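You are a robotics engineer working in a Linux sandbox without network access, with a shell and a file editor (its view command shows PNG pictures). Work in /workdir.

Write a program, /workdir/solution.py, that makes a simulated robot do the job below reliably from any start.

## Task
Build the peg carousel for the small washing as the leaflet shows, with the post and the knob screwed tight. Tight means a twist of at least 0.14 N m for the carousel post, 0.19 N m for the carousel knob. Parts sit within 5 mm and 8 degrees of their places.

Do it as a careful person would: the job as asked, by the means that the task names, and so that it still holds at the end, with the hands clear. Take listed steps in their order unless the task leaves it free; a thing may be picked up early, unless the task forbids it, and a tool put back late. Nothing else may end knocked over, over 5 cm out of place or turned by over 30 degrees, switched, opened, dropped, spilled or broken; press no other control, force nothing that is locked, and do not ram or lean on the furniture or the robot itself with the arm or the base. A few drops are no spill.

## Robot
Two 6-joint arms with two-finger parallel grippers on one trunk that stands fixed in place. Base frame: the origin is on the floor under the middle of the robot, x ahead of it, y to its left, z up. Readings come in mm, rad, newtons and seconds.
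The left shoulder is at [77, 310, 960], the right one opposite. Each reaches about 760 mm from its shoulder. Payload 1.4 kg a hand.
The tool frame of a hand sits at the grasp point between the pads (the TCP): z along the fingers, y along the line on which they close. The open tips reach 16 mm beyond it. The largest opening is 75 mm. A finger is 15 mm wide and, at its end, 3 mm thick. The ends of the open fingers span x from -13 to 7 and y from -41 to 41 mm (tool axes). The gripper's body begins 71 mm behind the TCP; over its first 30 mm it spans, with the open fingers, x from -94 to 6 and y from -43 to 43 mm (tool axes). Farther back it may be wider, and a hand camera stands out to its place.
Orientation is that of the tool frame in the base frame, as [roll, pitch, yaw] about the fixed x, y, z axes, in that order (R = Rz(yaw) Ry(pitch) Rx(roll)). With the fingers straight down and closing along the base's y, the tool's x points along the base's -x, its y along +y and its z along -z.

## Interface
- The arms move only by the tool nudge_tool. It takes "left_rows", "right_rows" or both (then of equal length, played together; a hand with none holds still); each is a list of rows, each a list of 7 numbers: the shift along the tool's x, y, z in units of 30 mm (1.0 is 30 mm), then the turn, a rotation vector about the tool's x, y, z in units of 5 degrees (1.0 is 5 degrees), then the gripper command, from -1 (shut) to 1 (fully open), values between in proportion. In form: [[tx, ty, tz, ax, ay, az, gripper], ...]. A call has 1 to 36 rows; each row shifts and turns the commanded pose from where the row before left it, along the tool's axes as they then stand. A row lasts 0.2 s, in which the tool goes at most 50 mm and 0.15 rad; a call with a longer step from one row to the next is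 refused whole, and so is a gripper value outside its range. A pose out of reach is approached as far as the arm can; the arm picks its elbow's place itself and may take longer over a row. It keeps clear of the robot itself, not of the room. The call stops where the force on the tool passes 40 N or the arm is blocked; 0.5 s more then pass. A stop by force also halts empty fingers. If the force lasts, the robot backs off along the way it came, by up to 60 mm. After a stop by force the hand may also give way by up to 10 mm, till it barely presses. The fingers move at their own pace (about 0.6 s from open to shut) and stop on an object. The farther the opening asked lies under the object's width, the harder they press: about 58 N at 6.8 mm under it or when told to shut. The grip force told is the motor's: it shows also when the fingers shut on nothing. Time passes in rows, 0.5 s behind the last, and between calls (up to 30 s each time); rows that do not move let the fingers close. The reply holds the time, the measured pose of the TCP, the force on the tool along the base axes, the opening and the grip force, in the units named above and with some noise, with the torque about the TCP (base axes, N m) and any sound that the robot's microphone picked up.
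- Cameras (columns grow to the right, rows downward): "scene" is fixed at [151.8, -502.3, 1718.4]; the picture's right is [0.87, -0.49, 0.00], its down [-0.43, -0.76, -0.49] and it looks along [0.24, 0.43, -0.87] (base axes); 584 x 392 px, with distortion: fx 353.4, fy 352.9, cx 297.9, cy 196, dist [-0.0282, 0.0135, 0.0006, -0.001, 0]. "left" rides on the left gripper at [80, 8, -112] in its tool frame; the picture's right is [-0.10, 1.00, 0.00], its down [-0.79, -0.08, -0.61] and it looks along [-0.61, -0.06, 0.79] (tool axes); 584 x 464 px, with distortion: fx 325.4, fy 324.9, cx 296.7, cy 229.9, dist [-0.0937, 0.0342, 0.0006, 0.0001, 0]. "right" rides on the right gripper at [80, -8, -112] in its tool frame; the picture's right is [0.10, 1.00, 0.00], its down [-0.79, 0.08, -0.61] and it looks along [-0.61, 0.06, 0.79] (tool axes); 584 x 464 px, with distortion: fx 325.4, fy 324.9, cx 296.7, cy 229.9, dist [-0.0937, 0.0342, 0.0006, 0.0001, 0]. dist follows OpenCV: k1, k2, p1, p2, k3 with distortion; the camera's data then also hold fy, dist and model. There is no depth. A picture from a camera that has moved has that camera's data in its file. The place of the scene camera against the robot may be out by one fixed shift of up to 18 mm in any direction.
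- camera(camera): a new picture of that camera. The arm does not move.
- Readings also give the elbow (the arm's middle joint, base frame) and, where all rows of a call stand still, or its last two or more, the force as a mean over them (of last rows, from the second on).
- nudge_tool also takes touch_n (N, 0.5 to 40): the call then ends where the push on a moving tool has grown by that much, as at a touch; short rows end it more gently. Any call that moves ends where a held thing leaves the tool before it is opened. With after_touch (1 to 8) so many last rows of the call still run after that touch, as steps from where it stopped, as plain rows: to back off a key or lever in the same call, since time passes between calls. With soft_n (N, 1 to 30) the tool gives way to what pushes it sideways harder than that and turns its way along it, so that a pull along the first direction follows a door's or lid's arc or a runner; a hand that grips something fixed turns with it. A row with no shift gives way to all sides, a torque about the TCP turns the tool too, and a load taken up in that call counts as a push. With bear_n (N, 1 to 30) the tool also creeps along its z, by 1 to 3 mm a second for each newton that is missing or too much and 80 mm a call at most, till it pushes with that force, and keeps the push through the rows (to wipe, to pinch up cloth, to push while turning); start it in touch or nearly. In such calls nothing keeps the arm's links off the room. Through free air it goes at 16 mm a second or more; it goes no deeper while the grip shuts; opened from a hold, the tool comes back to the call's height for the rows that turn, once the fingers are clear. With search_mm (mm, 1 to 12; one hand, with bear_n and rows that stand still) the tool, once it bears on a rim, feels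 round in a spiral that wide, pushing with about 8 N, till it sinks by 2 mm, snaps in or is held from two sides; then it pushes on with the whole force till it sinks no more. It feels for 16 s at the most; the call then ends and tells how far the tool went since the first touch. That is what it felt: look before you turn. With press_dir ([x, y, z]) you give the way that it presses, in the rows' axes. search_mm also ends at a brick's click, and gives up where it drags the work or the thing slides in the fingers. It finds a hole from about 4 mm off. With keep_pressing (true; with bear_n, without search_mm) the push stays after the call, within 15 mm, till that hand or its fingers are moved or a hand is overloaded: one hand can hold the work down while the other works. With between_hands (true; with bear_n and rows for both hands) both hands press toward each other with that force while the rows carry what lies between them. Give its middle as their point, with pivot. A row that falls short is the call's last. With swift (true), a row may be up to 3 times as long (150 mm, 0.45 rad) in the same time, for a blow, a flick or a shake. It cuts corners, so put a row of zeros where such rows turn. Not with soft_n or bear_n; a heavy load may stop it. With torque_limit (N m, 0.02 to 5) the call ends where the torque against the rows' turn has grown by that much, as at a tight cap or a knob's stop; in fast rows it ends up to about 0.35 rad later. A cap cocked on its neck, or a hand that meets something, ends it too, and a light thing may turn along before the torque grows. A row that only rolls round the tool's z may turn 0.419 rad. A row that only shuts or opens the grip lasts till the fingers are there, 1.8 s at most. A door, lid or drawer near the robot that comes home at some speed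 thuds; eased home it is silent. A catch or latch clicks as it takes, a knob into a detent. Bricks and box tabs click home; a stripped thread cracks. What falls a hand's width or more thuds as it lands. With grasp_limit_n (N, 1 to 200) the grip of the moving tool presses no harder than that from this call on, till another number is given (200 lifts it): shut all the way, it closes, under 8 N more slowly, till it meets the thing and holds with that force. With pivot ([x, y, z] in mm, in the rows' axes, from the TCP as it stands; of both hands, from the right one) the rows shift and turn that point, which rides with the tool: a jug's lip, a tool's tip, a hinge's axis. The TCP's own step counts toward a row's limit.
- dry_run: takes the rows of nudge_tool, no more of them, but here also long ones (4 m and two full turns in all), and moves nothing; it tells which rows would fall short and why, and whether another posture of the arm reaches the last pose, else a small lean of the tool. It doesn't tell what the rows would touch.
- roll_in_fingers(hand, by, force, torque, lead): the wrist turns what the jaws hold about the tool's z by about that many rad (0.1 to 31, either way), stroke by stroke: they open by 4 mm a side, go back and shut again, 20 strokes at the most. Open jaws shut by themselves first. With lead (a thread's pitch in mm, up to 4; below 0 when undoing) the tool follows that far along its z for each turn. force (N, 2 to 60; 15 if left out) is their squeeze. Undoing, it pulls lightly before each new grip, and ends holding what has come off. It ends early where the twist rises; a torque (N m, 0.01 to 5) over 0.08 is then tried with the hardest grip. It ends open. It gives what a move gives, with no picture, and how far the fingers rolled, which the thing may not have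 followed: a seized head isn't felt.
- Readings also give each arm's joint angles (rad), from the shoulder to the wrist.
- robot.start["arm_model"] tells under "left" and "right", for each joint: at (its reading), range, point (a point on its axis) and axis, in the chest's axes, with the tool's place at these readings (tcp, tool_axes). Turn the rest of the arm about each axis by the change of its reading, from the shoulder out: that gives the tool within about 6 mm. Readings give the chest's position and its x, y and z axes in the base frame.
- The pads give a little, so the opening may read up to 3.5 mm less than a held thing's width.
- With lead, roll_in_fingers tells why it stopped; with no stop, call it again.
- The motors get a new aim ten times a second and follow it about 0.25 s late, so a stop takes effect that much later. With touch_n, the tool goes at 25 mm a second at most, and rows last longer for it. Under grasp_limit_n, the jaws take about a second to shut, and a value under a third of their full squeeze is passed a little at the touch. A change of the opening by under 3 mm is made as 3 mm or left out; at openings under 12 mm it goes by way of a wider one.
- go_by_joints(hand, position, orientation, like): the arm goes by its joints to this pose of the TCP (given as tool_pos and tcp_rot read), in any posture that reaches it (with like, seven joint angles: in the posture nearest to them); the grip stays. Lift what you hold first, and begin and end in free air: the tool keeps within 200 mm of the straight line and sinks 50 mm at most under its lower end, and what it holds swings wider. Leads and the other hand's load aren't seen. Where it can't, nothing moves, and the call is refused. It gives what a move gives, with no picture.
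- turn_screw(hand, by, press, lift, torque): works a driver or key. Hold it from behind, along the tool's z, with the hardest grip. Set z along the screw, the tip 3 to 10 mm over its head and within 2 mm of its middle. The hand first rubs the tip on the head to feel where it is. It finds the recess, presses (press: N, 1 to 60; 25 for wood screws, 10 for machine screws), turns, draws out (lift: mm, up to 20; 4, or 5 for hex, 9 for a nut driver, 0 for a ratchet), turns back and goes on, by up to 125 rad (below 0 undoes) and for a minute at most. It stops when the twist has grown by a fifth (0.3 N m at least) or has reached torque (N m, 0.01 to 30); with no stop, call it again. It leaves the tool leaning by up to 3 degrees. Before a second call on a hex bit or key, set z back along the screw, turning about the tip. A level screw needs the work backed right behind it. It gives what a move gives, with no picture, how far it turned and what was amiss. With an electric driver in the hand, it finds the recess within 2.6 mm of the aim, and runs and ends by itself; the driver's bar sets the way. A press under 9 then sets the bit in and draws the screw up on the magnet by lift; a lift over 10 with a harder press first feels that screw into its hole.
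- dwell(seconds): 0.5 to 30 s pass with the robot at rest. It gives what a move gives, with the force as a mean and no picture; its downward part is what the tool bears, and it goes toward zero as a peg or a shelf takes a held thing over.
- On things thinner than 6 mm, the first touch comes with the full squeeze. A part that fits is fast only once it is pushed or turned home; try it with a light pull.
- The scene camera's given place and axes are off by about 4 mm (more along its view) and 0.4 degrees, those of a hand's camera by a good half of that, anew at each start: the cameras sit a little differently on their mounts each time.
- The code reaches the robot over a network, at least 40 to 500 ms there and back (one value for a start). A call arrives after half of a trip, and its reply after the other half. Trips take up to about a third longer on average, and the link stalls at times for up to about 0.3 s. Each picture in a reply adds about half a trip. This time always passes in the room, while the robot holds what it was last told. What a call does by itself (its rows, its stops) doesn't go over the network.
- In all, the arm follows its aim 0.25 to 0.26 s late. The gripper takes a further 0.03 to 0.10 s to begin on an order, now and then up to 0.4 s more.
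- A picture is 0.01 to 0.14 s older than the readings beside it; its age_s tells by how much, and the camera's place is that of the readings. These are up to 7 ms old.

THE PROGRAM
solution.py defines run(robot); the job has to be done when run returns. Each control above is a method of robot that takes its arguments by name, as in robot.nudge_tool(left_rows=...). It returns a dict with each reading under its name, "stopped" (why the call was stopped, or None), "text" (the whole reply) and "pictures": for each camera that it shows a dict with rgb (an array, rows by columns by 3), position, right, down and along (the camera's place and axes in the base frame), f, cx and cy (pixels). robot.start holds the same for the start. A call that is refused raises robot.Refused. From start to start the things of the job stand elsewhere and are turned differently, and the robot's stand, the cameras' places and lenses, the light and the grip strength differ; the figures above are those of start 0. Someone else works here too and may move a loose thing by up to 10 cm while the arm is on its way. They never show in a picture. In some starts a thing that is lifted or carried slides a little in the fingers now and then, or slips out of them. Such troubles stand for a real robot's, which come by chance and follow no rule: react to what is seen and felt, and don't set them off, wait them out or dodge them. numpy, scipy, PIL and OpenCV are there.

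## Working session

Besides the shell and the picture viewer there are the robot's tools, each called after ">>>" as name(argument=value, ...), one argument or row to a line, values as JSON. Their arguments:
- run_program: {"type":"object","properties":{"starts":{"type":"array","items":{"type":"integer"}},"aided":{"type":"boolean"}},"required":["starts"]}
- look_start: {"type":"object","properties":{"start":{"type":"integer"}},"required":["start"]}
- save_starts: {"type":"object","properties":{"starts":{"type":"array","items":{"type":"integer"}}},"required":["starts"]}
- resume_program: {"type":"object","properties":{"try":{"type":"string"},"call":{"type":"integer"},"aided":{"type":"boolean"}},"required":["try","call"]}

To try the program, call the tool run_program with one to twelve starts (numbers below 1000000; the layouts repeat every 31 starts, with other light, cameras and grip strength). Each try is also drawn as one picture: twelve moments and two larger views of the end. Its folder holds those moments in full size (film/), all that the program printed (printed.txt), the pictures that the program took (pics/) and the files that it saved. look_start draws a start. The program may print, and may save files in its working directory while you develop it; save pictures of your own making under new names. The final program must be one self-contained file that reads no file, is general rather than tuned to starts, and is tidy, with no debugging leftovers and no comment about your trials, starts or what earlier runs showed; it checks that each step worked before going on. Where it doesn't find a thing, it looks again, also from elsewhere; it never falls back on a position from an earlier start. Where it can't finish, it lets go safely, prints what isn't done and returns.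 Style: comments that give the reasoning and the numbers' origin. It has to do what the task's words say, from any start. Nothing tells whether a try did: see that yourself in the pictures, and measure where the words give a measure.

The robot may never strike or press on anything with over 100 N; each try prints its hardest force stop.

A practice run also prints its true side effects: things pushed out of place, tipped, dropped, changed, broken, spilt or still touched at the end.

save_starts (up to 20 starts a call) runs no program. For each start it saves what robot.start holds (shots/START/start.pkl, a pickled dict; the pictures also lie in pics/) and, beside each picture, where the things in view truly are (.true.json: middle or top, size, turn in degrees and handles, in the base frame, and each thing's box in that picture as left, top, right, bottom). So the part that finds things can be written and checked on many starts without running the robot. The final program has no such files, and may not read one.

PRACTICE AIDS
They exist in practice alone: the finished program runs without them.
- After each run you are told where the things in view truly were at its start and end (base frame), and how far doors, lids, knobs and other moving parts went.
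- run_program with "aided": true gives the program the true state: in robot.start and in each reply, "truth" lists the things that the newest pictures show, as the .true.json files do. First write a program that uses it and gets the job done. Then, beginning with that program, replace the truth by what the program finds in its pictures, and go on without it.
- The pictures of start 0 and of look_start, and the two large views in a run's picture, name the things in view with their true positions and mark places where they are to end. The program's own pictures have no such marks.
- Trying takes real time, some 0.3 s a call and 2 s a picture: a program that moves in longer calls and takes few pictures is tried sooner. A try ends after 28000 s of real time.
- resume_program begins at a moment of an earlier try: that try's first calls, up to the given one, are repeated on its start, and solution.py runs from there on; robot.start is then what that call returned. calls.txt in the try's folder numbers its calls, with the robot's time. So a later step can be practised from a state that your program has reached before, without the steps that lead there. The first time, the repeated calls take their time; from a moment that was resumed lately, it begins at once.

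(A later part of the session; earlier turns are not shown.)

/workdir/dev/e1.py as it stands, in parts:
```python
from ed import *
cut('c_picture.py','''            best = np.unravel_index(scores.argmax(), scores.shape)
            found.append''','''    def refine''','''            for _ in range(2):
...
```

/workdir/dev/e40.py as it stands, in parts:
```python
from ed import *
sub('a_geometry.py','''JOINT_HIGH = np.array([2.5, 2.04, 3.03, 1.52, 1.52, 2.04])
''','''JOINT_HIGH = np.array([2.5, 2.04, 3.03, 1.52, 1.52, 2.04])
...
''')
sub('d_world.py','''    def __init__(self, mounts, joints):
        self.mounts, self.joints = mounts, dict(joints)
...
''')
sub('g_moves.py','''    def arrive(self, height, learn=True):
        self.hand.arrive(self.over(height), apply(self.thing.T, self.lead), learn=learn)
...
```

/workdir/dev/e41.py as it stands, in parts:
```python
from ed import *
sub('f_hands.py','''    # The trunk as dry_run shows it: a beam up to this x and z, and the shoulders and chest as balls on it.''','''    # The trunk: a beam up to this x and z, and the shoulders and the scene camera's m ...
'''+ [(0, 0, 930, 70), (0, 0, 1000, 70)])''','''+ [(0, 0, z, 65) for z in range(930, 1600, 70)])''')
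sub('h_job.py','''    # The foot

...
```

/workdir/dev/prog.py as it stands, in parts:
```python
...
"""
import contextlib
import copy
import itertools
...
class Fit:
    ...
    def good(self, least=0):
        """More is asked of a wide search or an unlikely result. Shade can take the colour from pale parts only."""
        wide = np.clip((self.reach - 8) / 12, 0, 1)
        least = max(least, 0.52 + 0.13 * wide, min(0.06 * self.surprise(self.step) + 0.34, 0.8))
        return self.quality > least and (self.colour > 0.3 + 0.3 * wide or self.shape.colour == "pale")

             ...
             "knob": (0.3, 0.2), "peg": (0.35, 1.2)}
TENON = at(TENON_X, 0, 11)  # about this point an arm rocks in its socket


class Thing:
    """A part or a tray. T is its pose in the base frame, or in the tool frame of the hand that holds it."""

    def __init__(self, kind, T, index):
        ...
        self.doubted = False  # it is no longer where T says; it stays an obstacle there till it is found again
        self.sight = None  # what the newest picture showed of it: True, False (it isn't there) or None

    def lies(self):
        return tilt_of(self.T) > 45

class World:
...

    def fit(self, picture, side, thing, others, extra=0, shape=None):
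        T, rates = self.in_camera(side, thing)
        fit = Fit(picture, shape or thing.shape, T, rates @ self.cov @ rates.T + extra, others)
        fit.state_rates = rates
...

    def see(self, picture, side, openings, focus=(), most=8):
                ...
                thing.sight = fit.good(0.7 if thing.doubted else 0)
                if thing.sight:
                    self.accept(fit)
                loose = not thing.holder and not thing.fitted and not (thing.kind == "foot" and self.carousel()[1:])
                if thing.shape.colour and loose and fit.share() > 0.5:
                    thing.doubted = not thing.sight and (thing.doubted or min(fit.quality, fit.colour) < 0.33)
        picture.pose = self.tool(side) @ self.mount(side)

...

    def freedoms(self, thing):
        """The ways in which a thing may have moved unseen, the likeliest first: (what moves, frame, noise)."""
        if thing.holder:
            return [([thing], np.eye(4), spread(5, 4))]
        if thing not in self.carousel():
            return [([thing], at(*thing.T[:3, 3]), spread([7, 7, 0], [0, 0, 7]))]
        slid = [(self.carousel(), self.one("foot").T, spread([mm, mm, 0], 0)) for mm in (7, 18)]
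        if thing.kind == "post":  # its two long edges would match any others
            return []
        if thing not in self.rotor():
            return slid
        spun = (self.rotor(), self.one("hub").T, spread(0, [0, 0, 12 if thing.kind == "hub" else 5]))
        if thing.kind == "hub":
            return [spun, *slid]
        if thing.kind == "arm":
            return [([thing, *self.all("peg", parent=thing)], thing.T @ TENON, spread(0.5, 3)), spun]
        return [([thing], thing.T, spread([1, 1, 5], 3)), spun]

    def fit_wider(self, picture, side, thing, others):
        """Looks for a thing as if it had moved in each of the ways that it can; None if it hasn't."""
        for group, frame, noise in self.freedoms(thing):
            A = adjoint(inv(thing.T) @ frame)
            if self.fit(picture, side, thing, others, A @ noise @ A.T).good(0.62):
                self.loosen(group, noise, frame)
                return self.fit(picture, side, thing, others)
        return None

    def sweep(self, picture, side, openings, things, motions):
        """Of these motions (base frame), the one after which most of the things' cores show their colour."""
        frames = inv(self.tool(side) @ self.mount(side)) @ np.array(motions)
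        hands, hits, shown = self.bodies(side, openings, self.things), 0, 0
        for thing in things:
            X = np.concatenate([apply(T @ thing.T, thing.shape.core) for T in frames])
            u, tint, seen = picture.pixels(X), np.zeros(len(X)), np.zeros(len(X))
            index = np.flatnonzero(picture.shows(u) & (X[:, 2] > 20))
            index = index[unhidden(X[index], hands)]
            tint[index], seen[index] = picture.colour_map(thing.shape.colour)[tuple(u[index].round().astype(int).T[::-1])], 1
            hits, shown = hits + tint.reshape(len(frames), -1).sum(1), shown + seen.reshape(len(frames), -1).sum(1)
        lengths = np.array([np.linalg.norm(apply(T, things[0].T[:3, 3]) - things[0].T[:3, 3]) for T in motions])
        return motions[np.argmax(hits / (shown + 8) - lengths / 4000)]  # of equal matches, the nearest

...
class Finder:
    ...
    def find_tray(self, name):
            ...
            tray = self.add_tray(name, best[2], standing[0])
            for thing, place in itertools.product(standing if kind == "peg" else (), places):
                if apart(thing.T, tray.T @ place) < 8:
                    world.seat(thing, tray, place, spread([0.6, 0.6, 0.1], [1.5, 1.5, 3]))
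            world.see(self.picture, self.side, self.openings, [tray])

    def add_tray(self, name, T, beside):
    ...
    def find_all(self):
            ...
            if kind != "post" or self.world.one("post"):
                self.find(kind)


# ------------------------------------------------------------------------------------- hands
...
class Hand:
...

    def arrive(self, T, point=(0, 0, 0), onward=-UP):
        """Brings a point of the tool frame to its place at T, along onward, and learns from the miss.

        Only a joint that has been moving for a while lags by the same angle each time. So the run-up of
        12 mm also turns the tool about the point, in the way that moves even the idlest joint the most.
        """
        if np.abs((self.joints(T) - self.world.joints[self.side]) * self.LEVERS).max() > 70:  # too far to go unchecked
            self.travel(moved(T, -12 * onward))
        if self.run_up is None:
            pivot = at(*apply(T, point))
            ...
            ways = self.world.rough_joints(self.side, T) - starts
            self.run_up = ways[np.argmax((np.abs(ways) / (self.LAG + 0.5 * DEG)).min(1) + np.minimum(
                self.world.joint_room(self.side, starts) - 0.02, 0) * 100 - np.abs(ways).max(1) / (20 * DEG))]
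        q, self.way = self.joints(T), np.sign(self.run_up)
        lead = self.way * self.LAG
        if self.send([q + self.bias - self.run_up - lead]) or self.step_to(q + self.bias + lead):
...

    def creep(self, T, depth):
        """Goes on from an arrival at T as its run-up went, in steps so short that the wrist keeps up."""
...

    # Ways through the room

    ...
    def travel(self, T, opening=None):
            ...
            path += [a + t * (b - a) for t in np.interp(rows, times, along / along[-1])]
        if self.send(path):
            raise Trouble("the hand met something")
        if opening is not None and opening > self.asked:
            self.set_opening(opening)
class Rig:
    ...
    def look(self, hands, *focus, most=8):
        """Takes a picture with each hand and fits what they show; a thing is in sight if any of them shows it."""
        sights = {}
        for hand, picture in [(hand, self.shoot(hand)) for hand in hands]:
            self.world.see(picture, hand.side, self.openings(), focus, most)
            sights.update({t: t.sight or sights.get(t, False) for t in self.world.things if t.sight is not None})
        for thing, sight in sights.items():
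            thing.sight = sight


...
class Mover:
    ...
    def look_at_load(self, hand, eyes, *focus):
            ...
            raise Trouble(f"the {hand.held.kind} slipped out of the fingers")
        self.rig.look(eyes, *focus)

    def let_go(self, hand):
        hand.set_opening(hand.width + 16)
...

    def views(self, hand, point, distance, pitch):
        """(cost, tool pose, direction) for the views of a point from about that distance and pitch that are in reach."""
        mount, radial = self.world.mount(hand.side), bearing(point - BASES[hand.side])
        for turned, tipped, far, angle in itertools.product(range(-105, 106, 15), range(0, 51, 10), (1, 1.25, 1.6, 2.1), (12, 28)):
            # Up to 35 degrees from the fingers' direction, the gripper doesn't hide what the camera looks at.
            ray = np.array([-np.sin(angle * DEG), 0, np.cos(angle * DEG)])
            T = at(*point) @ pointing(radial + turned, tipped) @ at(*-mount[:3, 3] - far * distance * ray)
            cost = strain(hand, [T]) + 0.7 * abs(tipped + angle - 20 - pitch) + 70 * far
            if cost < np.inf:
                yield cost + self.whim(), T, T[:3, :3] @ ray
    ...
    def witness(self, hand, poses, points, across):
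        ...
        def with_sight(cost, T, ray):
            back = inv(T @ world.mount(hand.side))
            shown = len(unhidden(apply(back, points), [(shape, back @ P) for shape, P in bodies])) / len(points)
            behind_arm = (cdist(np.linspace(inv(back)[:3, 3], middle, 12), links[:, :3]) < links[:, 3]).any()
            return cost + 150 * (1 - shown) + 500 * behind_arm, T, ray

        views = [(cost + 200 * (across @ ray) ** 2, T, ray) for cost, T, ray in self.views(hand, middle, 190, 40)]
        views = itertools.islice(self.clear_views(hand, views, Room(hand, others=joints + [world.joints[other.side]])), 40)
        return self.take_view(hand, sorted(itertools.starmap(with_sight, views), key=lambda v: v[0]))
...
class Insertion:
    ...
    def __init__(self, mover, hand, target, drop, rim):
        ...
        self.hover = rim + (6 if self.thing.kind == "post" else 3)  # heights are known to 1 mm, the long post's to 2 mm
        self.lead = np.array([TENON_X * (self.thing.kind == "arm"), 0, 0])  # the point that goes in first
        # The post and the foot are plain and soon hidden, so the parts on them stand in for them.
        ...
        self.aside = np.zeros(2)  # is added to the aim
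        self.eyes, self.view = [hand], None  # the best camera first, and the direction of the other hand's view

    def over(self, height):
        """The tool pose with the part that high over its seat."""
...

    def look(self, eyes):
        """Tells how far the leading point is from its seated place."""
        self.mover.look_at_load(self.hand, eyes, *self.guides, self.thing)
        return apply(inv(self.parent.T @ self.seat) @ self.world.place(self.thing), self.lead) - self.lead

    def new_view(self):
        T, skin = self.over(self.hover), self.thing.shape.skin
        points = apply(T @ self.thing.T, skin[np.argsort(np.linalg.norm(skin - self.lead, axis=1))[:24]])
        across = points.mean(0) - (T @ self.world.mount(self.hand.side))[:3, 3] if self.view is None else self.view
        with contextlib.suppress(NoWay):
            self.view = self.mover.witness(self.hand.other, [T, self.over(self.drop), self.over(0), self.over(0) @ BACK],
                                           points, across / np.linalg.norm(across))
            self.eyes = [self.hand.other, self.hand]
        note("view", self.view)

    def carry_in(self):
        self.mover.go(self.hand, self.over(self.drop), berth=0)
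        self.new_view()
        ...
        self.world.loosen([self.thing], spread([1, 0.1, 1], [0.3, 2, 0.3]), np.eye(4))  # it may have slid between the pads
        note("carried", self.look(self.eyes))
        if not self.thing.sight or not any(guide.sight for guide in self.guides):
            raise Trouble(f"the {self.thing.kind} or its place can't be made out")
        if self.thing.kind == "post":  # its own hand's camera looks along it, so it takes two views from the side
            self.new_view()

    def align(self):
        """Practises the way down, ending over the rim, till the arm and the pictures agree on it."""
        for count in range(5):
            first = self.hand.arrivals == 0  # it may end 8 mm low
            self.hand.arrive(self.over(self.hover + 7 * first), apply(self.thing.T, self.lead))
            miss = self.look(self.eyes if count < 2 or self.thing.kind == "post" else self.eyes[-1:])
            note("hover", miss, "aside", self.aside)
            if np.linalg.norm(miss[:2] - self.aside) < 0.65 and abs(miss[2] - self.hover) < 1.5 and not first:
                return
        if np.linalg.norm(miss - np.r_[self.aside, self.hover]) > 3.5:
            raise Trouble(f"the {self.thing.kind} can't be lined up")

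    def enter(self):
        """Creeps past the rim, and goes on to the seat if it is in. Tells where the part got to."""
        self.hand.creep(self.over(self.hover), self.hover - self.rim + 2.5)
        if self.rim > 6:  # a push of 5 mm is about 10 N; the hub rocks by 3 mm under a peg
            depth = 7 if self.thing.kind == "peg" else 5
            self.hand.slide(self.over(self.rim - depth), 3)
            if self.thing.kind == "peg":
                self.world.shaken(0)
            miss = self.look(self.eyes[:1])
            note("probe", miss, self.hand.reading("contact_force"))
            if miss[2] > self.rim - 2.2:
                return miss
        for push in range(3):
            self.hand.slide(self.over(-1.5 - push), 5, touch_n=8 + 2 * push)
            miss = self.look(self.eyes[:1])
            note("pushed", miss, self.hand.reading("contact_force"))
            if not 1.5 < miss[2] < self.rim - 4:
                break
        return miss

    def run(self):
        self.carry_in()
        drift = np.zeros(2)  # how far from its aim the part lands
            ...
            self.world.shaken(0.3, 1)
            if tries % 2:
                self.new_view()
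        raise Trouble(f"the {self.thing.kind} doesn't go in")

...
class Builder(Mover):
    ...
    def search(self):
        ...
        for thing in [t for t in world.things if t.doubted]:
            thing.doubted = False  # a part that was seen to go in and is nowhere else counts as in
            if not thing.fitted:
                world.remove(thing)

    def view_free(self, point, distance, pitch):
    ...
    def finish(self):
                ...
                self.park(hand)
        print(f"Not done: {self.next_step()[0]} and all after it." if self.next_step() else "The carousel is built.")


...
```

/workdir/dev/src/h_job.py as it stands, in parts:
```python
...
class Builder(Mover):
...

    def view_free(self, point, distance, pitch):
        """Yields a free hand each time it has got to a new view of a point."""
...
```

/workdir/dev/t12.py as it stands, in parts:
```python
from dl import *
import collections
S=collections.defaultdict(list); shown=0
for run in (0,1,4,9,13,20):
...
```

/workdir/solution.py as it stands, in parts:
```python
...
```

```bash
cd /workdir/dev; grep -n "look 11[6-9] \|look 12[0-9] \|TROUB" /workdir/runs/035_start3/log.txt | cut -c1-150 | tail -22; cat > t26.py <<'EOF'
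from dl import *; from t21 import pic
run='/workdir/runs/035_start3'; L=loads(run+'/looks.pkl')
for i in (118,126):
    l=L[i]; P=pic(run,i,l)
    j=min((j for j,(k,T) in enumerate(l['things']) if k=='arm'),key=lambda j:np.linalg.norm(l['things'][j][1][:3,3]-l['tools'][l['side']][:3,3])); T=l['things'][j][1]
    B=[(hand_outline(l['open'][h]),l['tools'][h]) for h in BASES]
    X=apply(T,SHAPES['arm'].core); X=X[unhidden(X,B)]; u=P.pixels(X); print(i,P.sample(P.smooth,u).round().astype(int).tolist(),P.sample(P.colour_map('teal'),u).round(1)); print(P.sample(P.smooth,u[::3]+[30,0]).round().astype(int).tolist())
EOF
python3 t26.py; sed -n '/^def cored/,/return/p;/def cored/,/return/p' src/b_shapes.py; grep -n '"arm": arm' src/b_shapes.py
```

```text
196:[212 251s] TROUBLE the dish doesn't go in
368:[481 623s] look 116 left dish 0.84/1.2 hub 0.80/0.7 foot 0.79(c0.1)/0.4 arm 0.66/0.5 arm 0.85/0.6 post 0.75/0.2 peg 0.83(c0.4)/0.6
375:[484 632s] look 117 left arm t 0.49/2.8 arm 0.86/2.7 arm 0.88/0.9 arm 0.80/0.1 arm 0.82/0.1 arm 0.64(c0.4)/0.2 knob 0.67/0.3
377:[488 635s] look 118 left arm t 0.51/1.0 arm 0.83/0.5 arm 0.86/0.3 arm 0.62(c0.3)/0.2 arm 0.63(c0.3)/0.4 arm 0.80/0.1 arm 0.75/0.1 knob 0.53/0.1
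378:[488 635s] TROUBLE the arm isn't where it was
379:[490 638s] look 119 right fing 0.96/0.0 hub 0.85/1.3 dish 0.87/0.5 foot 0.90(c0.6)/0.4 arm 0.91/0.3 post 0.81/0.1
381:[493 644s] look 120 left fing 0.82/0.0 arm 0.95/3.4 arm 0.92/0.2 arm 0.94/0.2 knob 0.74/0.1 arm 0.74/0.1 arm t 0.70/0.0
386:[496 649s] look 121 left arm t 0.56/1.6 arm 0.81/0.4 arm 0.87/0.1 arm 0.77/0.2 arm 0.76/0.1 arm 0.59(c0.4)/0.0 knob 0.81/0.1
388:[500 652s] look 122 left arm t 0.50/2.1 arm 0.81/1.6 arm 0.84/0.8 arm 0.58(c0.3)/0.1 arm 0.60(c0.3)/0.4 arm 0.78/0.1 arm 0.72/0.1 knob 0.41/0.1
389:[500 652s] TROUBLE the arm isn't where it was
390:[502 654s] look 123 right fing 0.89/0.0 hub 0.79/3.0 dish 0.87/0.4 arm 0.89/0.1 post 0.80/0.1
392:[505 661s] look 124 left fing 0.76/0.0 arm 0.90/2.3 arm 0.92/0.3 arm 0.75/0.1 arm 0.90/0.3 arm t 0.55/0.1 arm 0.91/0.1 knob 0.86/0.1
397:[508 668s] look 125 left arm t 0.54/1.7 arm 0.82/1.4 arm 0.87/0.5 arm 0.79/0.1 arm 0.66(c0.4)/0.0 arm 0.83/0.0 knob 0.79/0.1
399:[512 671s] look 126 left arm t 0.48/2.1 arm 0.83/2.2 arm 0.87/0.6 arm 0.62(c0.3)/0.2 arm 0.65(c0.3)/0.4 arm 0.28/0.1 arm 0.75/0.1 knob 0.56/0.1
400:[512 671s] TROUBLE the arm isn't where it was
401:[514 674s] look 127 right fing 0.92/0.0 hub 0.82/2.3 dish 0.86/0.3 arm 0.88/0.3 post 0.77/0.1
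403:[518 686s] look 128 left fing 0.81/0.0 foot 0.88/2.9 dish 0.94/0.5 arm 0.93/0.5 arm 0.77/0.8 arm 0.89/0.6 arm 0.76/0.1 arm 0.90/0.1 arm t 0.61/0.0
408:[521 693s] look 129 left arm t 0.53/1.4 arm 0.81/1.1 arm 0.88/0.5 arm 0.81/0.1 arm 0.30/0.1 arm 0.64(c0.5)/0.0 knob 0.81/0.1
411:[525 696s] TROUBLE the arm isn't where it was
422:[537 721s] TROUBLE the arm isn't where it was
432:    if len(TROUBLES)>most or RB[0].t>tmax: raise Trouble('cap')
118 [[30, 41, 30], [28, 41, 31], [29, 49, 38], [32, 57, 48], [32, 59, 50], [32, 63, 55], [33, 74, 65], [38, 93, 82], [46, 115, 102], [54, 137, 121], [75, 161, 143], [13, 52, 44]] [0.  0.3 1.  1.  1.  1.  1.  1.  1.  1.  1.  1. ]
[[25, 22, 17], [57, 48, 41], [69, 57, 49], [80, 85, 75]]
126 [[14, 17, 12], [13, 21, 15], [14, 26, 20], [18, 40, 35], [17, 46, 41], [21, 53, 46], [20, 55, 49], [19, 63, 56], [22, 78, 71], [74, 149, 132], [16, 64, 53]] [0.  0.2 1.  1.  1.  1.  1.  1.  1.  1.  1. ]
[[29, 27, 23], [53, 45, 38], [74, 64, 56], [20, 70, 60]]
    def cored(self, *segments):
        """Adds core points along lines, or round circles given as (radius, height)."""
        for s in segments:
            if np.ndim(s) == 1:
                a = np.linspace(0, 2 * np.pi, 24, endpoint=False)
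                self.core = np.r_[self.core, np.c_[s[0] * np.cos(a), s[0] * np.sin(a), s[1] + 0 * a]]
            else:
                self.core = np.r_[self.core, np.linspace(s[0], s[1], 2 + int(np.linalg.norm(np.subtract(*s)) / 4))]
        self.middle = UP * np.median(self.core[:, 2])
        return self
205:           "hub": hub.cored((10, 44), (18, 2)), "arm": arm.cored([(-55, 0, 28), (40, 0, 28)], [(-55, 0, 5), (-55, 0, 20)]),
```

```bash
cd /workdir/dev; cat > t26.py <<'EOF'
from dl import *; from t21 import pic
run='/workdir/runs/035_start3'; L=loads(run+'/looks.pkl')
for i in (118,126):
  l=L[i]; P=pic(run,i,l)
  for k,T in l['things']:
    if k!='arm': continue
    B=[(hand_outline(l['open'][h]),l['tools'][h]) for h in BASES]
    X=apply(T,SHAPES['arm'].core); X=X[unhidden(X,B)]; u=P.pixels(X); u=u[P.shows(u)]
    if len(u)>3 and P.sample(P.colour_map('teal'),u).mean()<.6: print(i,P.sample(P.smooth,u).round().astype(int).tolist(),P.sample(P.colour_map('teal'),u).round(1))
EOF
python3 t26.py; python3 ov.py 035_start3 2 1 r118 r126
```

```text
118 [[47, 69, 54], [46, 64, 49], [44, 57, 41], [44, 51, 36], [42, 46, 32], [38, 43, 29], [42, 46, 31], [41, 43, 30], [38, 42, 27], [37, 42, 27], [39, 43, 30], [35, 40, 27], [33, 38, 26], [37, 39, 28], [35, 39, 27], [34, 37, 25], [34, 35, 24], [33, 36, 23], [31, 33, 21], [29, 31, 21], [28, 32, 21], [26, 38, 28], [31, 56, 45], [31, 63, 52], [37, 84, 70], [8, 27, 25], [5, 27, 23], [6, 24, 21], [10, 26, 21]] [0.8 0.1 0.  0.  0.  0.  0.  0.  0.  0.  0.  0.  0.  0.  0.  0.  0.  0.  0.  0.  0.  0.1 1.  1.  1.  1.  1.  1.  1. ]
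126 [[53, 75, 59], [50, 69, 53], [47, 60, 45], [48, 55, 40], [46, 49, 35], [46, 48, 34], [45, 48, 33], [44, 47, 32], [41, 45, 30], [41, 45, 31], [38, 42, 30], [39, 44, 30], [37, 41, 28], [38, 42, 29], [37, 41, 27], [36, 41, 27], [34, 38, 24], [35, 36, 24], [35, 37, 24], [33, 39, 26], [28, 36, 26], [32, 42, 32], [33, 51, 39], [29, 52, 40], [34, 71, 60], [9, 35, 29], [9, 33, 29], [7, 29, 25], [8, 26, 21]] [0.4 0.1 0.  0.  0.  0.  0.  0.  0.  0.  0.  0.  0.  0.  0.  0.  0.  0.  0.  0.  0.  0.  0.9 1.  1.  1.  1.  1.  1. ]
```

View /workdir/v/a.png

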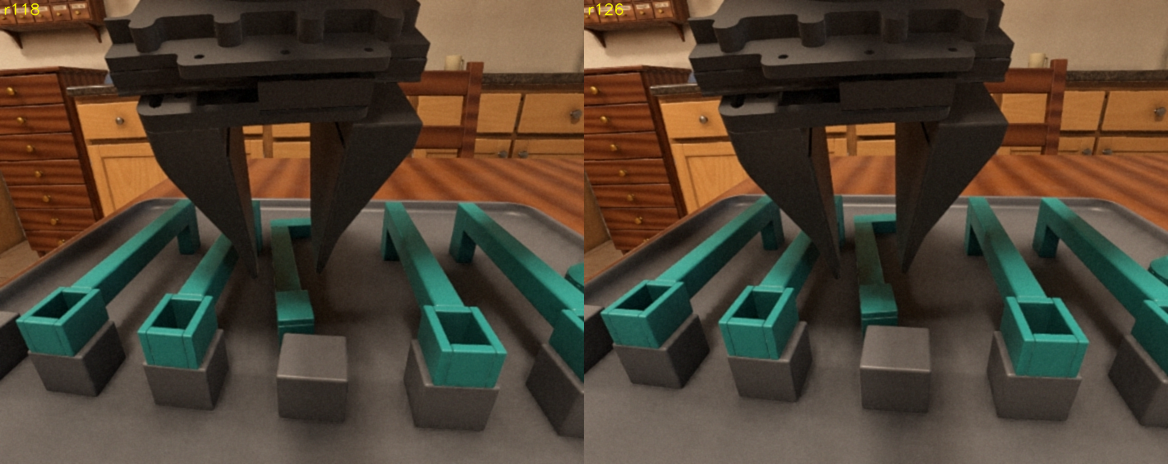

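```bash
cd /workdir/dev; cp -r src src_035; cat > e43.py <<'EOF'
from ed import *
# colour in shade
sub('c_picture.py','''        """More is asked of a wide search or an unlikely result. Shade can take the colour from pale parts only."""''',
'''        """More is asked of a wide search or an unlikely result. Shade takes most of a colour, and all of a pale one."""''',
'self.colour > 0.3 + 0.3 * wide or','self.colour > 0.12 + 0.45 * wide or')
sub('d_world.py','''thing.doubted = not thing.sight and (thing.doubted or min(fit.quality, fit.colour) < 0.33)''',
'''thing.doubted = not thing.sight and (thing.doubted or fit.quality < 0.33 or fit.colour < 0.12)''',
'''        self.sight = None  # what the newest picture showed of it: True, False (it isn't there) or None
''','''        self.sight = None  # what the newest picture showed of it: True, False (it isn't there) or None
        self.unseen = False  # it was fitted, but no picture has shown it in its seat since
        self.turn_known = kind != "peg"  # from afar a peg looks round
''',
'''                if thing.sight:
                    self.accept(fit)
''','''                if thing.sight:
                    self.accept(fit)
                    thing.unseen = False
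''',
'''TENON = at(TENON_X, 0, 11)  # about this point an arm rocks in its socket
''','''TENON = at(TENON_X, 0, 11)  # about this point an arm rocks in its socket
PEG_TURNS = np.arange(-90, 90, 15)
# A way in which things may have moved as one: by a motion with some noise, both in a frame.
Freedom = collections.namedtuple("Freedom", "things noise frame motion", defaults=[np.eye(4)] * 2)
''')
cut('d_world.py','    def freedoms(','    def sweep(','''    def freedoms(self, thing):
        """The ways in which a thing may have moved unseen, the likeliest first."""
        if thing.holder:  # it slides, or it swings between the pads
            return [Freedom([thing], spread(5, 4))] + [Freedom([thing], spread([3, 0.5, 3], [1, 4, 1]), motion=turn(y=s * angle))
                                                       for angle in range(12, 61, 12) for s in (-1, 1)]
        if thing not in self.carousel():
            return [Freedom([thing], spread([7, 7, 0], [0, 0, 7]), at(*thing.T[:3, 3]))]
        slid = [Freedom(self.carousel(), spread([mm, mm, 0], 0), self.one("foot").T) for mm in (7, 18)]
        if thing.kind == "post":  # its two long edges would match any others
            return []
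        if thing not in self.rotor():
            return slid
        spun = Freedom(self.rotor(), spread(0, [0, 0, 12 if thing.kind == "hub" else 5]), self.one("hub").T)
        if thing.kind == "hub":
            return [spun, *slid]
        if thing.kind == "arm":
            return [Freedom([thing, *self.all("peg", parent=thing)], spread(0.5, 3), thing.T @ TENON), spun]
        return [Freedom([thing], spread([1, 1, 5], 3), thing.T), spun]

    def fit_wider(self, picture, side, thing, others):
        """Looks for a thing as if it had moved in each of the ways that it can; None if it hasn't."""
        T, rates = self.in_camera(side, thing)
        for freedom in self.freedoms(thing):
            frame = inv(thing.T) @ freedom.frame
            A, change = adjoint(frame @ inv(freedom.motion)), frame @ freedom.motion @ inv(frame)
            fit = Fit(picture, thing.shape, T @ change, rates @ self.cov @ rates.T + A @ freedom.noise @ A.T, others)
            if fit.good(0.62 if np.allclose(change, np.eye(4)) else 0.7):
                self.loosen(*freedom)
                return self.fit(picture, side, thing, others)
        return None

    def turn_merits(self, picture, side, openings, peg, turned=0):
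        """How well a picture suits a peg that is turned about its axis by each of PEG_TURNS less that angle."""
        T, others = self.in_camera(side, peg)[0], self.bodies(side, openings, [peg])
        return np.array([Fit(picture, peg.shape, T @ at(yaw=angle - turned), spread([0.7, 0.7, 0.3], [0.3, 0.3, 5]), others).quality
                         for angle in PEG_TURNS])

    def twist(self, peg, angle):
        """A peg is turned about its axis by that much against what was thought."""
        T = at(yaw=angle)
        self.redefine(peg, peg.T @ T, adjoint(inv(T)) @ self.unit(peg.index), spread(0.3, [0.3, 0.3, 6]), peg.holder)
        peg.turn_known = True

''')
sub('d_world.py','''    def fit(self, picture, side, thing, others, extra=0, shape=None):
        T, rates = self.in_camera(side, thing)
        fit = Fit(picture, shape or thing.shape, T, rates @ self.cov @ rates.T + extra, others)''','''    def fit(self, picture, side, thing, others, shape=None):
        T, rates = self.in_camera(side, thing)
        fit = Fit(picture, shape or thing.shape, T, rates @ self.cov @ rates.T, others)''')
sub('a_geometry.py','import contextlib\n','import collections\nimport contextlib\n')
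# holster
sub('e_finder.py','''            for thing, place in itertools.product(standing if kind == "peg" else (), places):
                if apart(thing.T, tray.T @ place) < 8:
                    world.seat(thing, tray, place, spread([0.6, 0.6, 0.1], [1.5, 1.5, 3]))
            world.see(self.picture, self.side, self.openings, [tray])
''','''            self.holster()
            world.see(self.picture, self.side, self.openings, [tray])

    def holster(self):
        """A peg that stands at a holder is in it, which tells its turn."""
        world, tray = self.world, self.world.one("peg tray")
        for peg, place in itertools.product(world.all("peg", turn_known=False) if tray else (), PEG_HOLDERS):
            if not peg.lies() and apart(peg.T, tray.T @ place) < 8:
                world.seat(peg, tray, place, spread([0.6, 0.6, 0.1], [1.5, 1.5, 3]))
                peg.turn_known = True
''','''                self.find(kind)
''','''                self.find(kind)
        self.holster()
''')
# hands
sub('f_hands.py','''    def arrive(self, T, point=(0, 0, 0), onward=-UP):
        """Brings a point of the tool frame to its place at T, along onward, and learns from the miss.

        Only a joint that has been moving for a while lags by the same angle each time. So the run-up of
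        12 mm also turns the tool about the point, in the way that moves even the idlest joint the most.
        """
        if np.abs((self.joints(T) - self.world.joints[self.side]) * self.LEVERS).max() > 70:  # too far to go unchecked
            self.travel(moved(T, -12 * onward))
''','''    def arrive(self, T, point=(0, 0, 0), onward=-UP, short=0):
        """Brings a point of the tool frame along onward to so many mm short of its place at T, and learns from the miss.

        Only a joint that has been moving for a while lags by the same angle each time. So the run-up of
        12 mm also turns the tool about the point, in the way that moves even the idlest joint the most.
        """
        if np.abs((self.joints(moved(T, -short * onward)) - self.world.joints[self.side]) * self.LEVERS).max() > 70:
            self.travel(moved(T, -(short + 12) * onward))  # too far to go unchecked
''','''            self.run_up = ways[np.argmax((np.abs(ways) / (self.LAG + 0.5 * DEG)).min(1) + np.minimum(
                self.world.joint_room(self.side, starts) - 0.02, 0) * 100 - np.abs(ways).max(1) / (20 * DEG))]
        q, self.way = self.joints(T), np.sign(self.run_up)
''','''            room = np.min([self.world.joint_room(self.side, starts + share * ways) for share in (-short / 12, 1.3)], 0)
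            self.run_up = ways[np.argmax((np.abs(ways) / (self.LAG + 0.5 * DEG)).min(1) + np.minimum(room - 0.025, 0) * 100
                                         - np.abs(ways).max(1) / (20 * DEG))]
        q, self.way = self.joints(T) - short / 12 * self.run_up, np.sign(self.run_up)
''')
cut('f_hands.py','    def creep(','    # Ways through the room','''    def creep(self, T, short, beyond):
        """Goes on from an arrival short of T to so many mm beyond it, in steps so small that the wrist keeps up."""
        q = self.joints(T) + self.bias + self.way * self.LAG
        for way in np.linspace(-short, beyond, int((short + beyond) / 0.8) + 2)[1:]:
            if self.step_to(q + way / 12 * self.run_up):
                raise Trouble("the hand met something")
        self.rig.call("dwell", seconds=0.5)

''')
sub('f_hands.py','''        if self.send(path):
            raise Trouble("the hand met something")
        if opening is not None and opening > self.asked:''','''        if self.send(path + [goal] * 2):  # a picture is up to 0.14 s old, and a long roll ends late
            raise Trouble("the hand met something")
        if opening is not None and opening > self.asked:''',
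'''        for thing, sight in sights.items():
            thing.sight = sight''','''        for thing, sight in sights.items():
            thing.sight = sight
        return pictures''','''        """Takes a picture with each hand and fits what they show; a thing is in sight if any of them shows it."""
        sights = {}
        for hand, picture in [(hand, self.shoot(hand)) for hand in hands]:
''','''        """Takes a picture with each hand and fits what they show; a thing is in sight if any of them shows it."""
        sights, pictures = {}, [self.shoot(hand) for hand in hands]
        for hand, picture in zip(hands, pictures):
''')
# moves
sub('g_moves.py','''        if thing.sight:
            hand.arrive(thing.T @ grasp.first @ at(z=-20), onward=hand.tool()[:3, 2])
            self.rig.look([hand], thing)
        if not thing.sight:
            thing.doubted = not thing.fitted
            raise''','''        seen = thing.sight
        if seen:
            hand.arrive(thing.T @ grasp.first @ at(z=-20), onward=hand.tool()[:3, 2])
            self.rig.look([hand], thing)
        if not seen or thing.doubted:
            thing.doubted = not thing.fitted
            raise''',
'''        self.rig.look(eyes, *focus)

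    def let_go''','''        return self.rig.look(eyes, *focus)

    def let_go''',
'''    def views(self, hand, point, distance, pitch):
        """(cost, tool pose, direction) for the views of a point from about that distance and pitch that are in reach."""
        mount, radial = self.world.mount(hand.side), bearing(point - BASES[hand.side])
        for turned, tipped, far, angle in itertools.product(range(-105, 106, 15), range(0, 51, 10), (1, 1.25, 1.6, 2.1), (12, 28)):
            # Up to 35 degrees from the fingers' direction, the gripper doesn't hide what the camera looks at.
            ray = np.array([-np.sin(angle * DEG), 0, np.cos(angle * DEG)])
            T = at(*point) @ pointing(radial + turned, tipped) @ at(*-mount[:3, 3] - far * distance * ray)
            cost = strain(hand, [T]) + 0.7 * abs(tipped + angle - 20 - pitch) + 70 * far
''','''    def views(self, hand, point, distance, pitch, rays=((12, 0), (28, 0))):
        """(cost, tool pose, direction) for the views of a point from about that distance and pitch that are in reach.

        rays tell where in the picture it may show, as angles from the fingers' direction: up (from 35 degrees
        on the gripper is in the way) and to the side.
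        """
        mount, radial = self.world.mount(hand.side), bearing(point - BASES[hand.side])
        for turned, tipped, far, (up, side) in itertools.product(range(-105, 106, 15), range(0, 51, 10), (1, 1.25, 1.6, 2.1), rays):
            ray = (turn(y=-up) @ turn(x=side))[:3, 2]
            T = at(*point) @ pointing(radial + turned, tipped) @ at(*-mount[:3, 3] - far * distance * ray)
            cost = strain(hand, [T]) + 0.7 * abs(tipped + up - 20 - pitch) + 70 * far + 0.4 * abs(side)
''',
'''            shown = len(unhidden(apply(back, points), [(shape, back @ P) for shape, P in bodies])) / len(points)
''','''            hiding = [(shape, back @ P) for shape, P in bodies + [(cached(hand_outline, 75), T)]]
            shown = len(unhidden(apply(back, points), hiding)) / len(points)
''',
'''        views = [(cost + 200 * (across @ ray) ** 2, T, ray) for cost, T, ray in self.views(hand, middle, 190, 40)]
''','''        views = self.views(hand, middle, 190, 40, ((12, 0), (28, 0), (18, -25), (18, 25)))
        views = [(cost + 200 * (across @ ray) ** 2, T, ray) for cost, T, ray in views]
''')
cut('g_moves.py','''    def look(self, eyes):
        """Tells how far''','    def new_view','''    def look(self, eyes):
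        """Tells how far the leading point is from its seated place."""
        for hands in (eyes, self.eyes):
            self.pictures = self.mover.look_at_load(self.hand, hands, *self.guides, self.thing)
            if self.thing.sight:
                return apply(inv(self.parent.T @ self.seat) @ self.world.place(self.thing), self.lead) - self.lead
        raise Trouble(f"the {self.thing.kind} can't be made out in the fingers")

    def check_turn(self):
        """A wrong turn of a peg also fits, only worse; the right one leads by 0.1 or more where it shows at all."""
        merits = self.world.turn_merits(self.pictures[0], self.eyes[0].side, self.mover.rig.openings(), self.thing)
        note("turn", merits)
        if merits.max() > max(merits[np.abs(PEG_TURNS) < 20].max() + 0.07, 0.7):
            self.world.twist(self.thing, PEG_TURNS[merits.argmax()])
            raise Trouble("the peg sits turned in the fingers")

''')
cut('g_moves.py','''        note("carried", self.look(self.eyes))''','''    def run(self):''','''        self.look(self.eyes)
        if not any(guide.sight for guide in self.guides):
            raise Trouble(f"the place for the {self.thing.kind} can't be made out")
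        if self.thing.kind == "peg":
            self.check_turn()

    def align(self):
        """Practises the way down, ending over the rim, till the arm and the pictures agree on it."""
        for count in range(5):
            first = self.hand.arrivals == 0  # it may end 8 mm low
            self.hand.arrive(self.over(self.level), apply(self.thing.T, self.lead), short=self.hover - self.level + 7 * first)
            miss = self.look(self.eyes if count < 2 or self.thing.kind == "post" else self.eyes[-1:])
            if self.thing.kind == "post" and count < 2:  # its own hand's camera looks along it, so it takes two side views
                self.new_view()
                miss = self.look(self.eyes[:1])
            note("hover", miss, "aside", self.aside)
            if np.linalg.norm(miss[:2] - self.aside) < 0.65 and abs(miss[2] - self.hover) < 1.5 and not first:
                return
        if np.linalg.norm(miss - np.r_[self.aside, self.hover]) > 3.5:
            raise Trouble(f"the {self.thing.kind} can't be lined up")

    def enter(self):
        """Creeps past the rim, and goes on to the seat if it is in. Tells where the part got to.

        Any other move turns some joints back, which shifts a part by up to 5 mm unless its seat guides it.
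        """
        self.hand.creep(self.over(self.level), self.hover - self.level, 0.5 if self.rim > 6 else 2 + (self.hover - self.rim) / 3)
        if self.rim > 6:  # a push of 5 mm is about 10 N; the hub rocks by 3 mm under a peg
            self.hand.slide(self.over(self.rim - (7 if self.thing.kind == "peg" else 5)), 3)
            if self.thing.kind == "peg":
                self.world.shaken(0)
        miss = self.look(self.eyes[:1])
        if self.thing.kind == "post":
            self.new_view()
            miss = self.look(self.eyes[:1])
        note("probe", miss, self.hand.reading("contact_force"))
        for push in range(3):
            if 1.5 < miss[2] < self.rim - (4 if push else 2.2):
                self.hand.slide(self.over(-1.5 - push), 5, touch_n=8 + 2 * push)
                miss = self.look(self.eyes[:1])
                note("pushed", miss, self.hand.reading("contact_force"))
        return miss

''')
sub('g_moves.py','''        self.lead = np.array(''','''        self.level = max(rim - 3, 0)  # the way down turns the part a little; at this height it stands true
        self.lead = np.array(''','''        self.eyes, self.view = [hand], None  # the best camera first, and the direction of the other hand's view
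''','''        self.eyes, self.view = [hand], None  # the best camera first, and the direction of the other hand's view
        self.pictures = []  # the newest
''','''            if tries % 2:
                self.new_view()
''','''            if tries % 2 and self.thing.kind != "post":
                self.new_view()
                if self.thing.kind == "peg":
                    self.look(self.eyes)
                    self.check_turn()
''')
sub('h_job.py','''            thing.doubted = False  # a part that was seen to go in and is nowhere else counts as in
            if not thing.fitted:
                world.remove(thing)
''','''            thing.doubted, thing.unseen = False, True  # the work goes on if a part went in and is nowhere else
            if not thing.fitted:
                world.remove(thing)
        for peg in world.all("peg", turn_known=False):
            if not peg.lies():
                self.read_turn(peg)

    def read_turn(self, peg):
        """Tells how a peg that stands free is turned, from near by and from up to four sides."""
        first, merits = peg.T, np.zeros(len(PEG_TURNS))
        for hand in itertools.islice(self.view_free(apply(peg.T, (0, 0, 25)), 170, 45), 4):
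            picture, = self.rig.look([hand], peg)
            merits += self.world.turn_merits(picture, hand.side, self.rig.openings(), peg, yaw_of(inv(first) @ peg.T))
            rivals = np.abs(wrap(PEG_TURNS - PEG_TURNS[merits.argmax()], 180)) > 20
            note("turn", merits)
            if merits.max() > merits[rivals].max() + 0.15:
                break
        self.world.twist(peg, PEG_TURNS[merits.argmax()] - yaw_of(inv(first) @ peg.T))
''','''        print(f"Not done: {self.next_step()[0]} and all after it." if self.next_step() else "The carousel is built.")
''','''        unseen = ", ".join(t.kind for t in self.world.things if t.unseen)
        if self.next_step():
            print(f"Not done: {self.next_step()[0]} and all after it.")
        else:
            print(f"Fitted, but not to be seen in its place: {unseen}." if unseen else "The carousel is built.")
''')
EOF
python3 e43.py && python3 build.py && python3 -m pyflakes prog.py; sed -n 1,30p mock.py | cut -c1-200; grep -n "def wrap" -A3 src/a_geometry.py; grep -n "def pointing" -A6 src/a_geometry.py
```

```text
"""ideal robot, perception stubbed: finds exceptions and planning dead ends"""
import sys, time, traceback, os
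os.environ['OMP_NUM_THREADS']='1'; os.environ['OPENBLAS_NUM_THREADS']='1'
from dl import *
class Refused(Exception): pass
class Mock:
    Refused=Refused
    def __init__(s,n,out):
        s.start=shot(n); s.r=dict(s.start); s.cmd={h:read_pose(s.start,h) for h in BASES}; s.op={h:75. for h in BASES}; s.q={h:joints_for(h,s.cmd[h]) for h in BASES}; s.t=0; s.M=None; s.out=out; s.n=0
    def log(s,*a): print('[%d %.0fs]'%(s.n,s.t),*[np.round(x,2) if isinstance(x,(np.ndarray,float)) else x for x in a],file=s.out,flush=True)
    def spend(s,dt):
        s.t+=dt; f=sys._getframe(2); names=[]
        while f: names.append(f.f_code.co_name); f=f.f_back
        k=next((n for n in names if n in('park','witness','watch','travel','arrive','set_opening','stroke','slide','shoot','glide','settle') and not (n=='travel' and {'park','witness','watch'}&set(nam
    def reply(s,stopped=None,extra=None):
        r=dict(s.r,stopped=stopped,time_s=s.t); s.n+=1
        for h in BASES:
            T=s.act(h); r[h+'_tool_pos']=T[:3,3].tolist(); r[h+'_tcp_rot']=Rotation.from_matrix(T[:3,:3]).as_euler('xyz').tolist(); r[h+'_opening']=s.op[h]
        for h in BASES: r[h+'_ft_torque']=[0,0,.05+(min(max(s.M.turned[s.kind]-(1650 if s.kind=='post' else 2150),0)*.01,.3) if s.kind else 0)]
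        if extra: r[extra]=''
        return r
    def act(s,h):
        q=joints_for(h,s.cmd[h]); s.q[h]=np.clip(s.q[h],q-Hand.LAG,q+Hand.LAG); return chain(h,s.q[h])[0]
    def check(s,h,T):
        M=s.M; hand=M.hands[h]; q=joints_for(h,T)
        if joint_room(joints_for(h,s.cmd[h]))<-.004: s.log('OUT OF RANGE',h,q); s.worst.append((-99,s.n,'range'))
        f=sys._getframe(2); names=[]
        while f: names.append(f.f_code.co_name); f=f.f_back
        g=s.room.clearance(q,s.local); return g,[n for n in names if n not in('call','send','<module>','one','build','<lambda>','glide')]
    def nudge_tool(s,**k):
104:def wrap(angle, period=360):
105-    return (angle + period / 2) % period - period / 2
106-
107-
129:def pointing(heading, pitch=0, lean=0):
130-    """A tool that points down with its camera looking along heading, pitched ahead and leant aside."""
131-    return turn(z=heading) @ turn(y=-pitch) @ turn(x=lean) @ pose(np.diag([-1.0, 1, -1]))
132-
133-
134-def between(A, B, mm=30, degrees=6):
135-    """The poses on the straight way from A to B, without A."""
python3.13: No module named pyflakes
```

```bash
cd /workdir/dev; cat > e44.py <<'EOF'
from ed import *
cut('h_job.py','            rivals = np.abs(wrap(PEG_TURNS','    def view_free','''            best = PEG_TURNS[merits.argmax()]
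            note("turn", merits)
            self.world.twist(peg, best - yaw_of(inv(first) @ peg.T))
            if merits.max() > merits[np.abs(wrap(PEG_TURNS - best, 180)) > 20].max() + 0.15:
                return

''')
EOF
python3 e44.py; python3 build.py; sed -n 30,80p mock.py | cut -c1-260; grep -n "note(" src/*.py | grep -v '^\S*\s*note(' | cut -c1-150; head -22 src/a_geometry.py
```

```text
    def nudge_tool(s,**k):
        h='left' if 'left_rows' in k else 'right'; rows=np.array(k[h+'_rows']); assert len(rows)<=36; hand=s.M.hands[h]
        want=(rows[-1,6]+1)*37.5; stopped=None
        if want<1 and s.op[h]>s.hint+2: s.op[h]=s.hint-1; s.spend(.6)
        elif want>=1: s.op[h]=want
        s.room=Room(hand,s.M.world.all(s.kind) if s.kind else (),()); s.local=cached(hand_balls,round(max(s.op[h],s.hint+4 if want<1 else 0))); gs=[]; oth=hand.other.balls(s.M.world.joints[hand.other.side]); og=99
        for i,row in enumerate(rows):
            d=np.r_[row[:3]*30,row[3:6]*5*DEG]
            if np.linalg.norm(d[:3])>50 or np.linalg.norm(d[3:])>.15: raise Refused('long row')
            s.cmd[h]=s.cmd[h]@pose(rot(d[3:]),d[:3]); s.spend(max(.2,np.linalg.norm(d[:3])/25 if 'touch_n' in k else 0)); gs.append(s.check(h,s.act(h)))
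            me=hand.balls(joints_for(h,s.cmd[h])); og=min(og,(cdist(me[:,:3],oth[:,:3])-me[:,3:]-oth[:,3]).min())
        g,names=min(gs,key=lambda x:x[0])
        if g<-1.5 and not hand.held or g<-3: s.log('TIGHT %.1f'%g,names); s.worst.append((round(float(g),1),s.n,'/'.join(names[:3])))
        if og<30: s.log('NEAR OTHER %.0f'%og,names); s.worst.append((round(og),s.n,'other '+'/'.join(names[:3])))
        s.spend(.8); return s.reply(stopped)
    def go_by_joints(s,hand,position,orientation,like):
        s.cmd[hand]=pose(Rotation.from_euler('xyz',orientation).as_matrix(),position); s.spend(1.3); return s.reply()
    def dwell(s,seconds): s.spend(seconds+.2); return s.reply()
    def camera(s,camera):
        d=dict(s.start['pictures'][camera]); T=s.act(camera)@MOUNTS[camera]
        d.update(position=T[:3,3],right=T[:3,0],down=T[:3,1],along=T[:3,2]); s.spend(.9); s.pics+=1
        return dict(s.reply(),pictures={camera:d})
def see(s,picture,side,openings,focus=(),most=8):
    for t in s.things:
        t.sight=None
        if t in focus or t.holder or t.kind in UNMISTAKABLE:
            T=s.in_camera(side,t)[0]
            n=len(seen_edges(picture,t.shape,T,s.bodies(side,openings,[t]))[0])
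            if n>=12 and np.linalg.norm(T[:3,3])<(600 if t.kind in UNMISTAKABLE else 470): t.sight=True; t.doubted=False
            t.n=n
    RB[0].log('look',side,' '.join('%s:%d'%(t.kind,t.n) for t in focus))
World.see=see
def why(hand,q,local):
    W=hand.world; r=Room(hand); out={}; B=r.bodies; O=r.other
    r.bodies=[]; out['other']=r.clearance(q,local); r.other=O[:len(Room.TRUNK)]; out['trunk/table']=r.clearance(q,local)
    for t,b in zip([t for t in W.things if t.holder!=hand.side],B):
        r.bodies=[b]; k=t.kind+'*'*t.fitted; out[k]=min(out.get(k,99),r.clearance(q,local))
    return ' '.join('%s %.0f'%kv for kv in sorted(out.items(),key=lambda kv:kv[1])[:2])
_tr=Hand.travel
def travel(s,T,opening=None):
    try: _tr(s,T,opening)
    except NoWay:
        l=s.outline(max(opening or 0,s.reading('opening'))); RB[0].log('NOWAY',sys._getframe(1).f_code.co_name,s.side,'reach' if not s.reaches(T,0) else '',s.tool()[:3,3].round(),'[',why(s,s.world.joints[s.side],l),'] ->',T[:3,3].round(),'[',why(s,s.joints(T),
Hand.travel=travel
RB=[None]
def one(n,seedn=0):
    out=open('/tmp/mock/%d.txt'%n,'w'); rb=RB[0]=Mock(n,out); prog.note=rb.log; rb.kind=None
    M=rb.M=Builder(rb); W=M.world; rs=np.random.default_rng(n+100*seedn); t0=time.process_time(); troubles=[]
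    prog.print=lambda *a:troubles.append(a[0])
    for h in BASES: W.errors[h][:9]=rs.normal(size=9)*W.PRIOR[:9]*.7
    def survey():
"""Builds the peg carousel in the leaflet's order: dish, post, hub, arms, clamp disc, knob, pegs.

The fits leave 0.5 to 0.8 mm a side, while the hands lie some millimetres and degrees from where
they are read. So the edges of the parts' known shapes are fitted to every picture of the hand
cameras, and one Kalman filter holds the places of all parts together with the errors of both arms.
Lengths are in mm; angles are in degrees where a name or a comment doesn't say rad.
"""
import collections
import contextlib
import copy
import itertools

import cv2
import numpy as np
from scipy.sparse.csgraph import dijkstra
from scipy.spatial import ConvexHull
from scipy.spatial.distance import cdist
from scipy.spatial.transform import Rotation


class Trouble(Exception):
    """A step did not work out."""
```

```bash
cd /workdir/dev; sed -n 80,110p mock.py | cut -c1-260; cat > final.py <<'EOF'
"""prog.py without the notes -> /workdir/solution.py (or the path given)"""
import ast, sys, re
src=open('/workdir/dev/prog.py').read(); lines=src.split('\n'); drop=set()
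for n in ast.walk(ast.parse(src)):
    if isinstance(n,ast.Expr) and isinstance(n.value,ast.Call) and getattr(n.value.func,'id','')=='note' or isinstance(n,ast.FunctionDef) and n.name=='note':
        drop|=set(range(n.lineno-1,n.end_lineno))
out='\n'.join(l for i,l in enumerate(lines) if i not in drop).rstrip()+'\n'
assert 'note(' not in out; compile(out,'s','exec')
open(sys.argv[1] if len(sys.argv)>1 else '/workdir/solution.py','w').write(out); print(len(out.split('\n')),'lines; longest',max(map(len,out.split('\n'))))
EOF
python3 final.py /tmp/sol.py; sed -i 's/^World.see=see/World.see=see; World.turn_merits=lambda s,p,side,o,peg,turned=0:.9-np.abs(wrap(PEG_TURNS-turned,180))\/100/' mock.py; time python3 mock.py 7 13 | cut -c1-400; grep -h "view" /tmp/mock/7.txt | head -12; grep -h view /tmp/mock/13.txt | head -8
```

```text
    def survey():
        seed(W,shot_truth(n)); M.fence(); W.charted=TABLE_Z
    M.survey=survey
    g0=M.grip
    def grip(hand,thing,grasp):
        rb.hint=grasp.width; g0(hand,thing,grasp)
        if thing.kind!='foot': thing.T=from_step(rs.normal(size=6)*[.7,.1,.7,.4*DEG,1.5*DEG,.4*DEG])@thing.T
    M.grip=grip
    s0=M.screw
    def screw(kind):
        rb.hint=ROUND_GRIPS[kind][0]; rb.kind=kind; s0(kind); rb.kind=None
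    M.screw=screw
    try: M.build(); M.finish()
    except Exception: rb.log(traceback.format_exc()); troubles.append('EXC '+traceback.format_exc().split('\n')[-2])
    w={}
    for g,c,k in rb.worst: w.setdefault(k,[]).append((g,c))
    print(n,'%.0fs robot %.0fs cpu %d pics'%(rb.t,time.process_time()-t0,rb.pics),[(t[:60],troubles.count(t)) for t in dict.fromkeys(troubles) if 'built' not in t and 'tight at' not in t],{k:(len(v),min(v)) for k,v in w.items()},flush=True)
    rb.log({k:round(v) for k,v in rb.tm.items()})
    return M
if __name__=='__main__':
    os.makedirs('/tmp/mock',exist_ok=True)
    for a in sys.argv[1:]: one(int(a),int(os.environ.get('SEED',0)))
2573 lines; longest 147
7 1813s robot 82s cpu 284 pics [("fitting the peg: the peg sits so in the fingers that it can'", 2)] {}
13 1681s robot 65s cpu 261 pics [] {}
[43 89s] view [ 0.26  0.81 -0.53]
[87 153s] view [ 0.63 -0.62 -0.47]
[95 166s] view [-0.18 -0.92 -0.34]
[101 171s] NOWAY take_view left  [473. 365. 891.] [ other 40 trunk/table 40 ] -> [ 206.  206. 1010.] [ other 22 trunk/table 22 ]
[101 171s] NOWAY take_view left  [473. 365. 891.] [ other 40 trunk/table 40 ] -> [176. 133. 983.] [ other 23 trunk/table 27 ]
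[103 181s] view [ 0.65 -0.26 -0.71]
[124 213s] view [-0.18 -0.92 -0.34]
[225 446s] view [ 0.26  0.84 -0.47]
[269 517s] view [ 0.    0.98 -0.21]
[311 575s] view [ 0.46  0.81 -0.37]
[353 638s] view [ 0.26  0.85 -0.47]
[411 734s] view [-0.    0.98 -0.21]
[43 88s] view [ 0.22  0.85 -0.47]
[87 148s] view [ 0.54 -0.69 -0.48]
[95 160s] view [-0.08 -0.94 -0.34]
[101 166s] NOWAY take_view left  [444. 413. 890.] [ other 40 trunk/table 40 ] -> [ 198.  226. 1010.] [ other 18 trunk/table 18 ]
[103 176s] view [ 0.7  -0.   -0.71]
[124 210s] view [-0.08 -0.94 -0.34]
[225 443s] view [-0.01  0.98 -0.21]
[268 505s] view [ 0.19  0.91 -0.37]
real	2m27.572s
user	2m26.398s
sys	0m0.879s
```

```bash
cd /workdir; cat solution.py
```

```text
import sys; sys.path.insert(0,'/workdir/dev')
from hz import *
def run(robot): full(robot)
```

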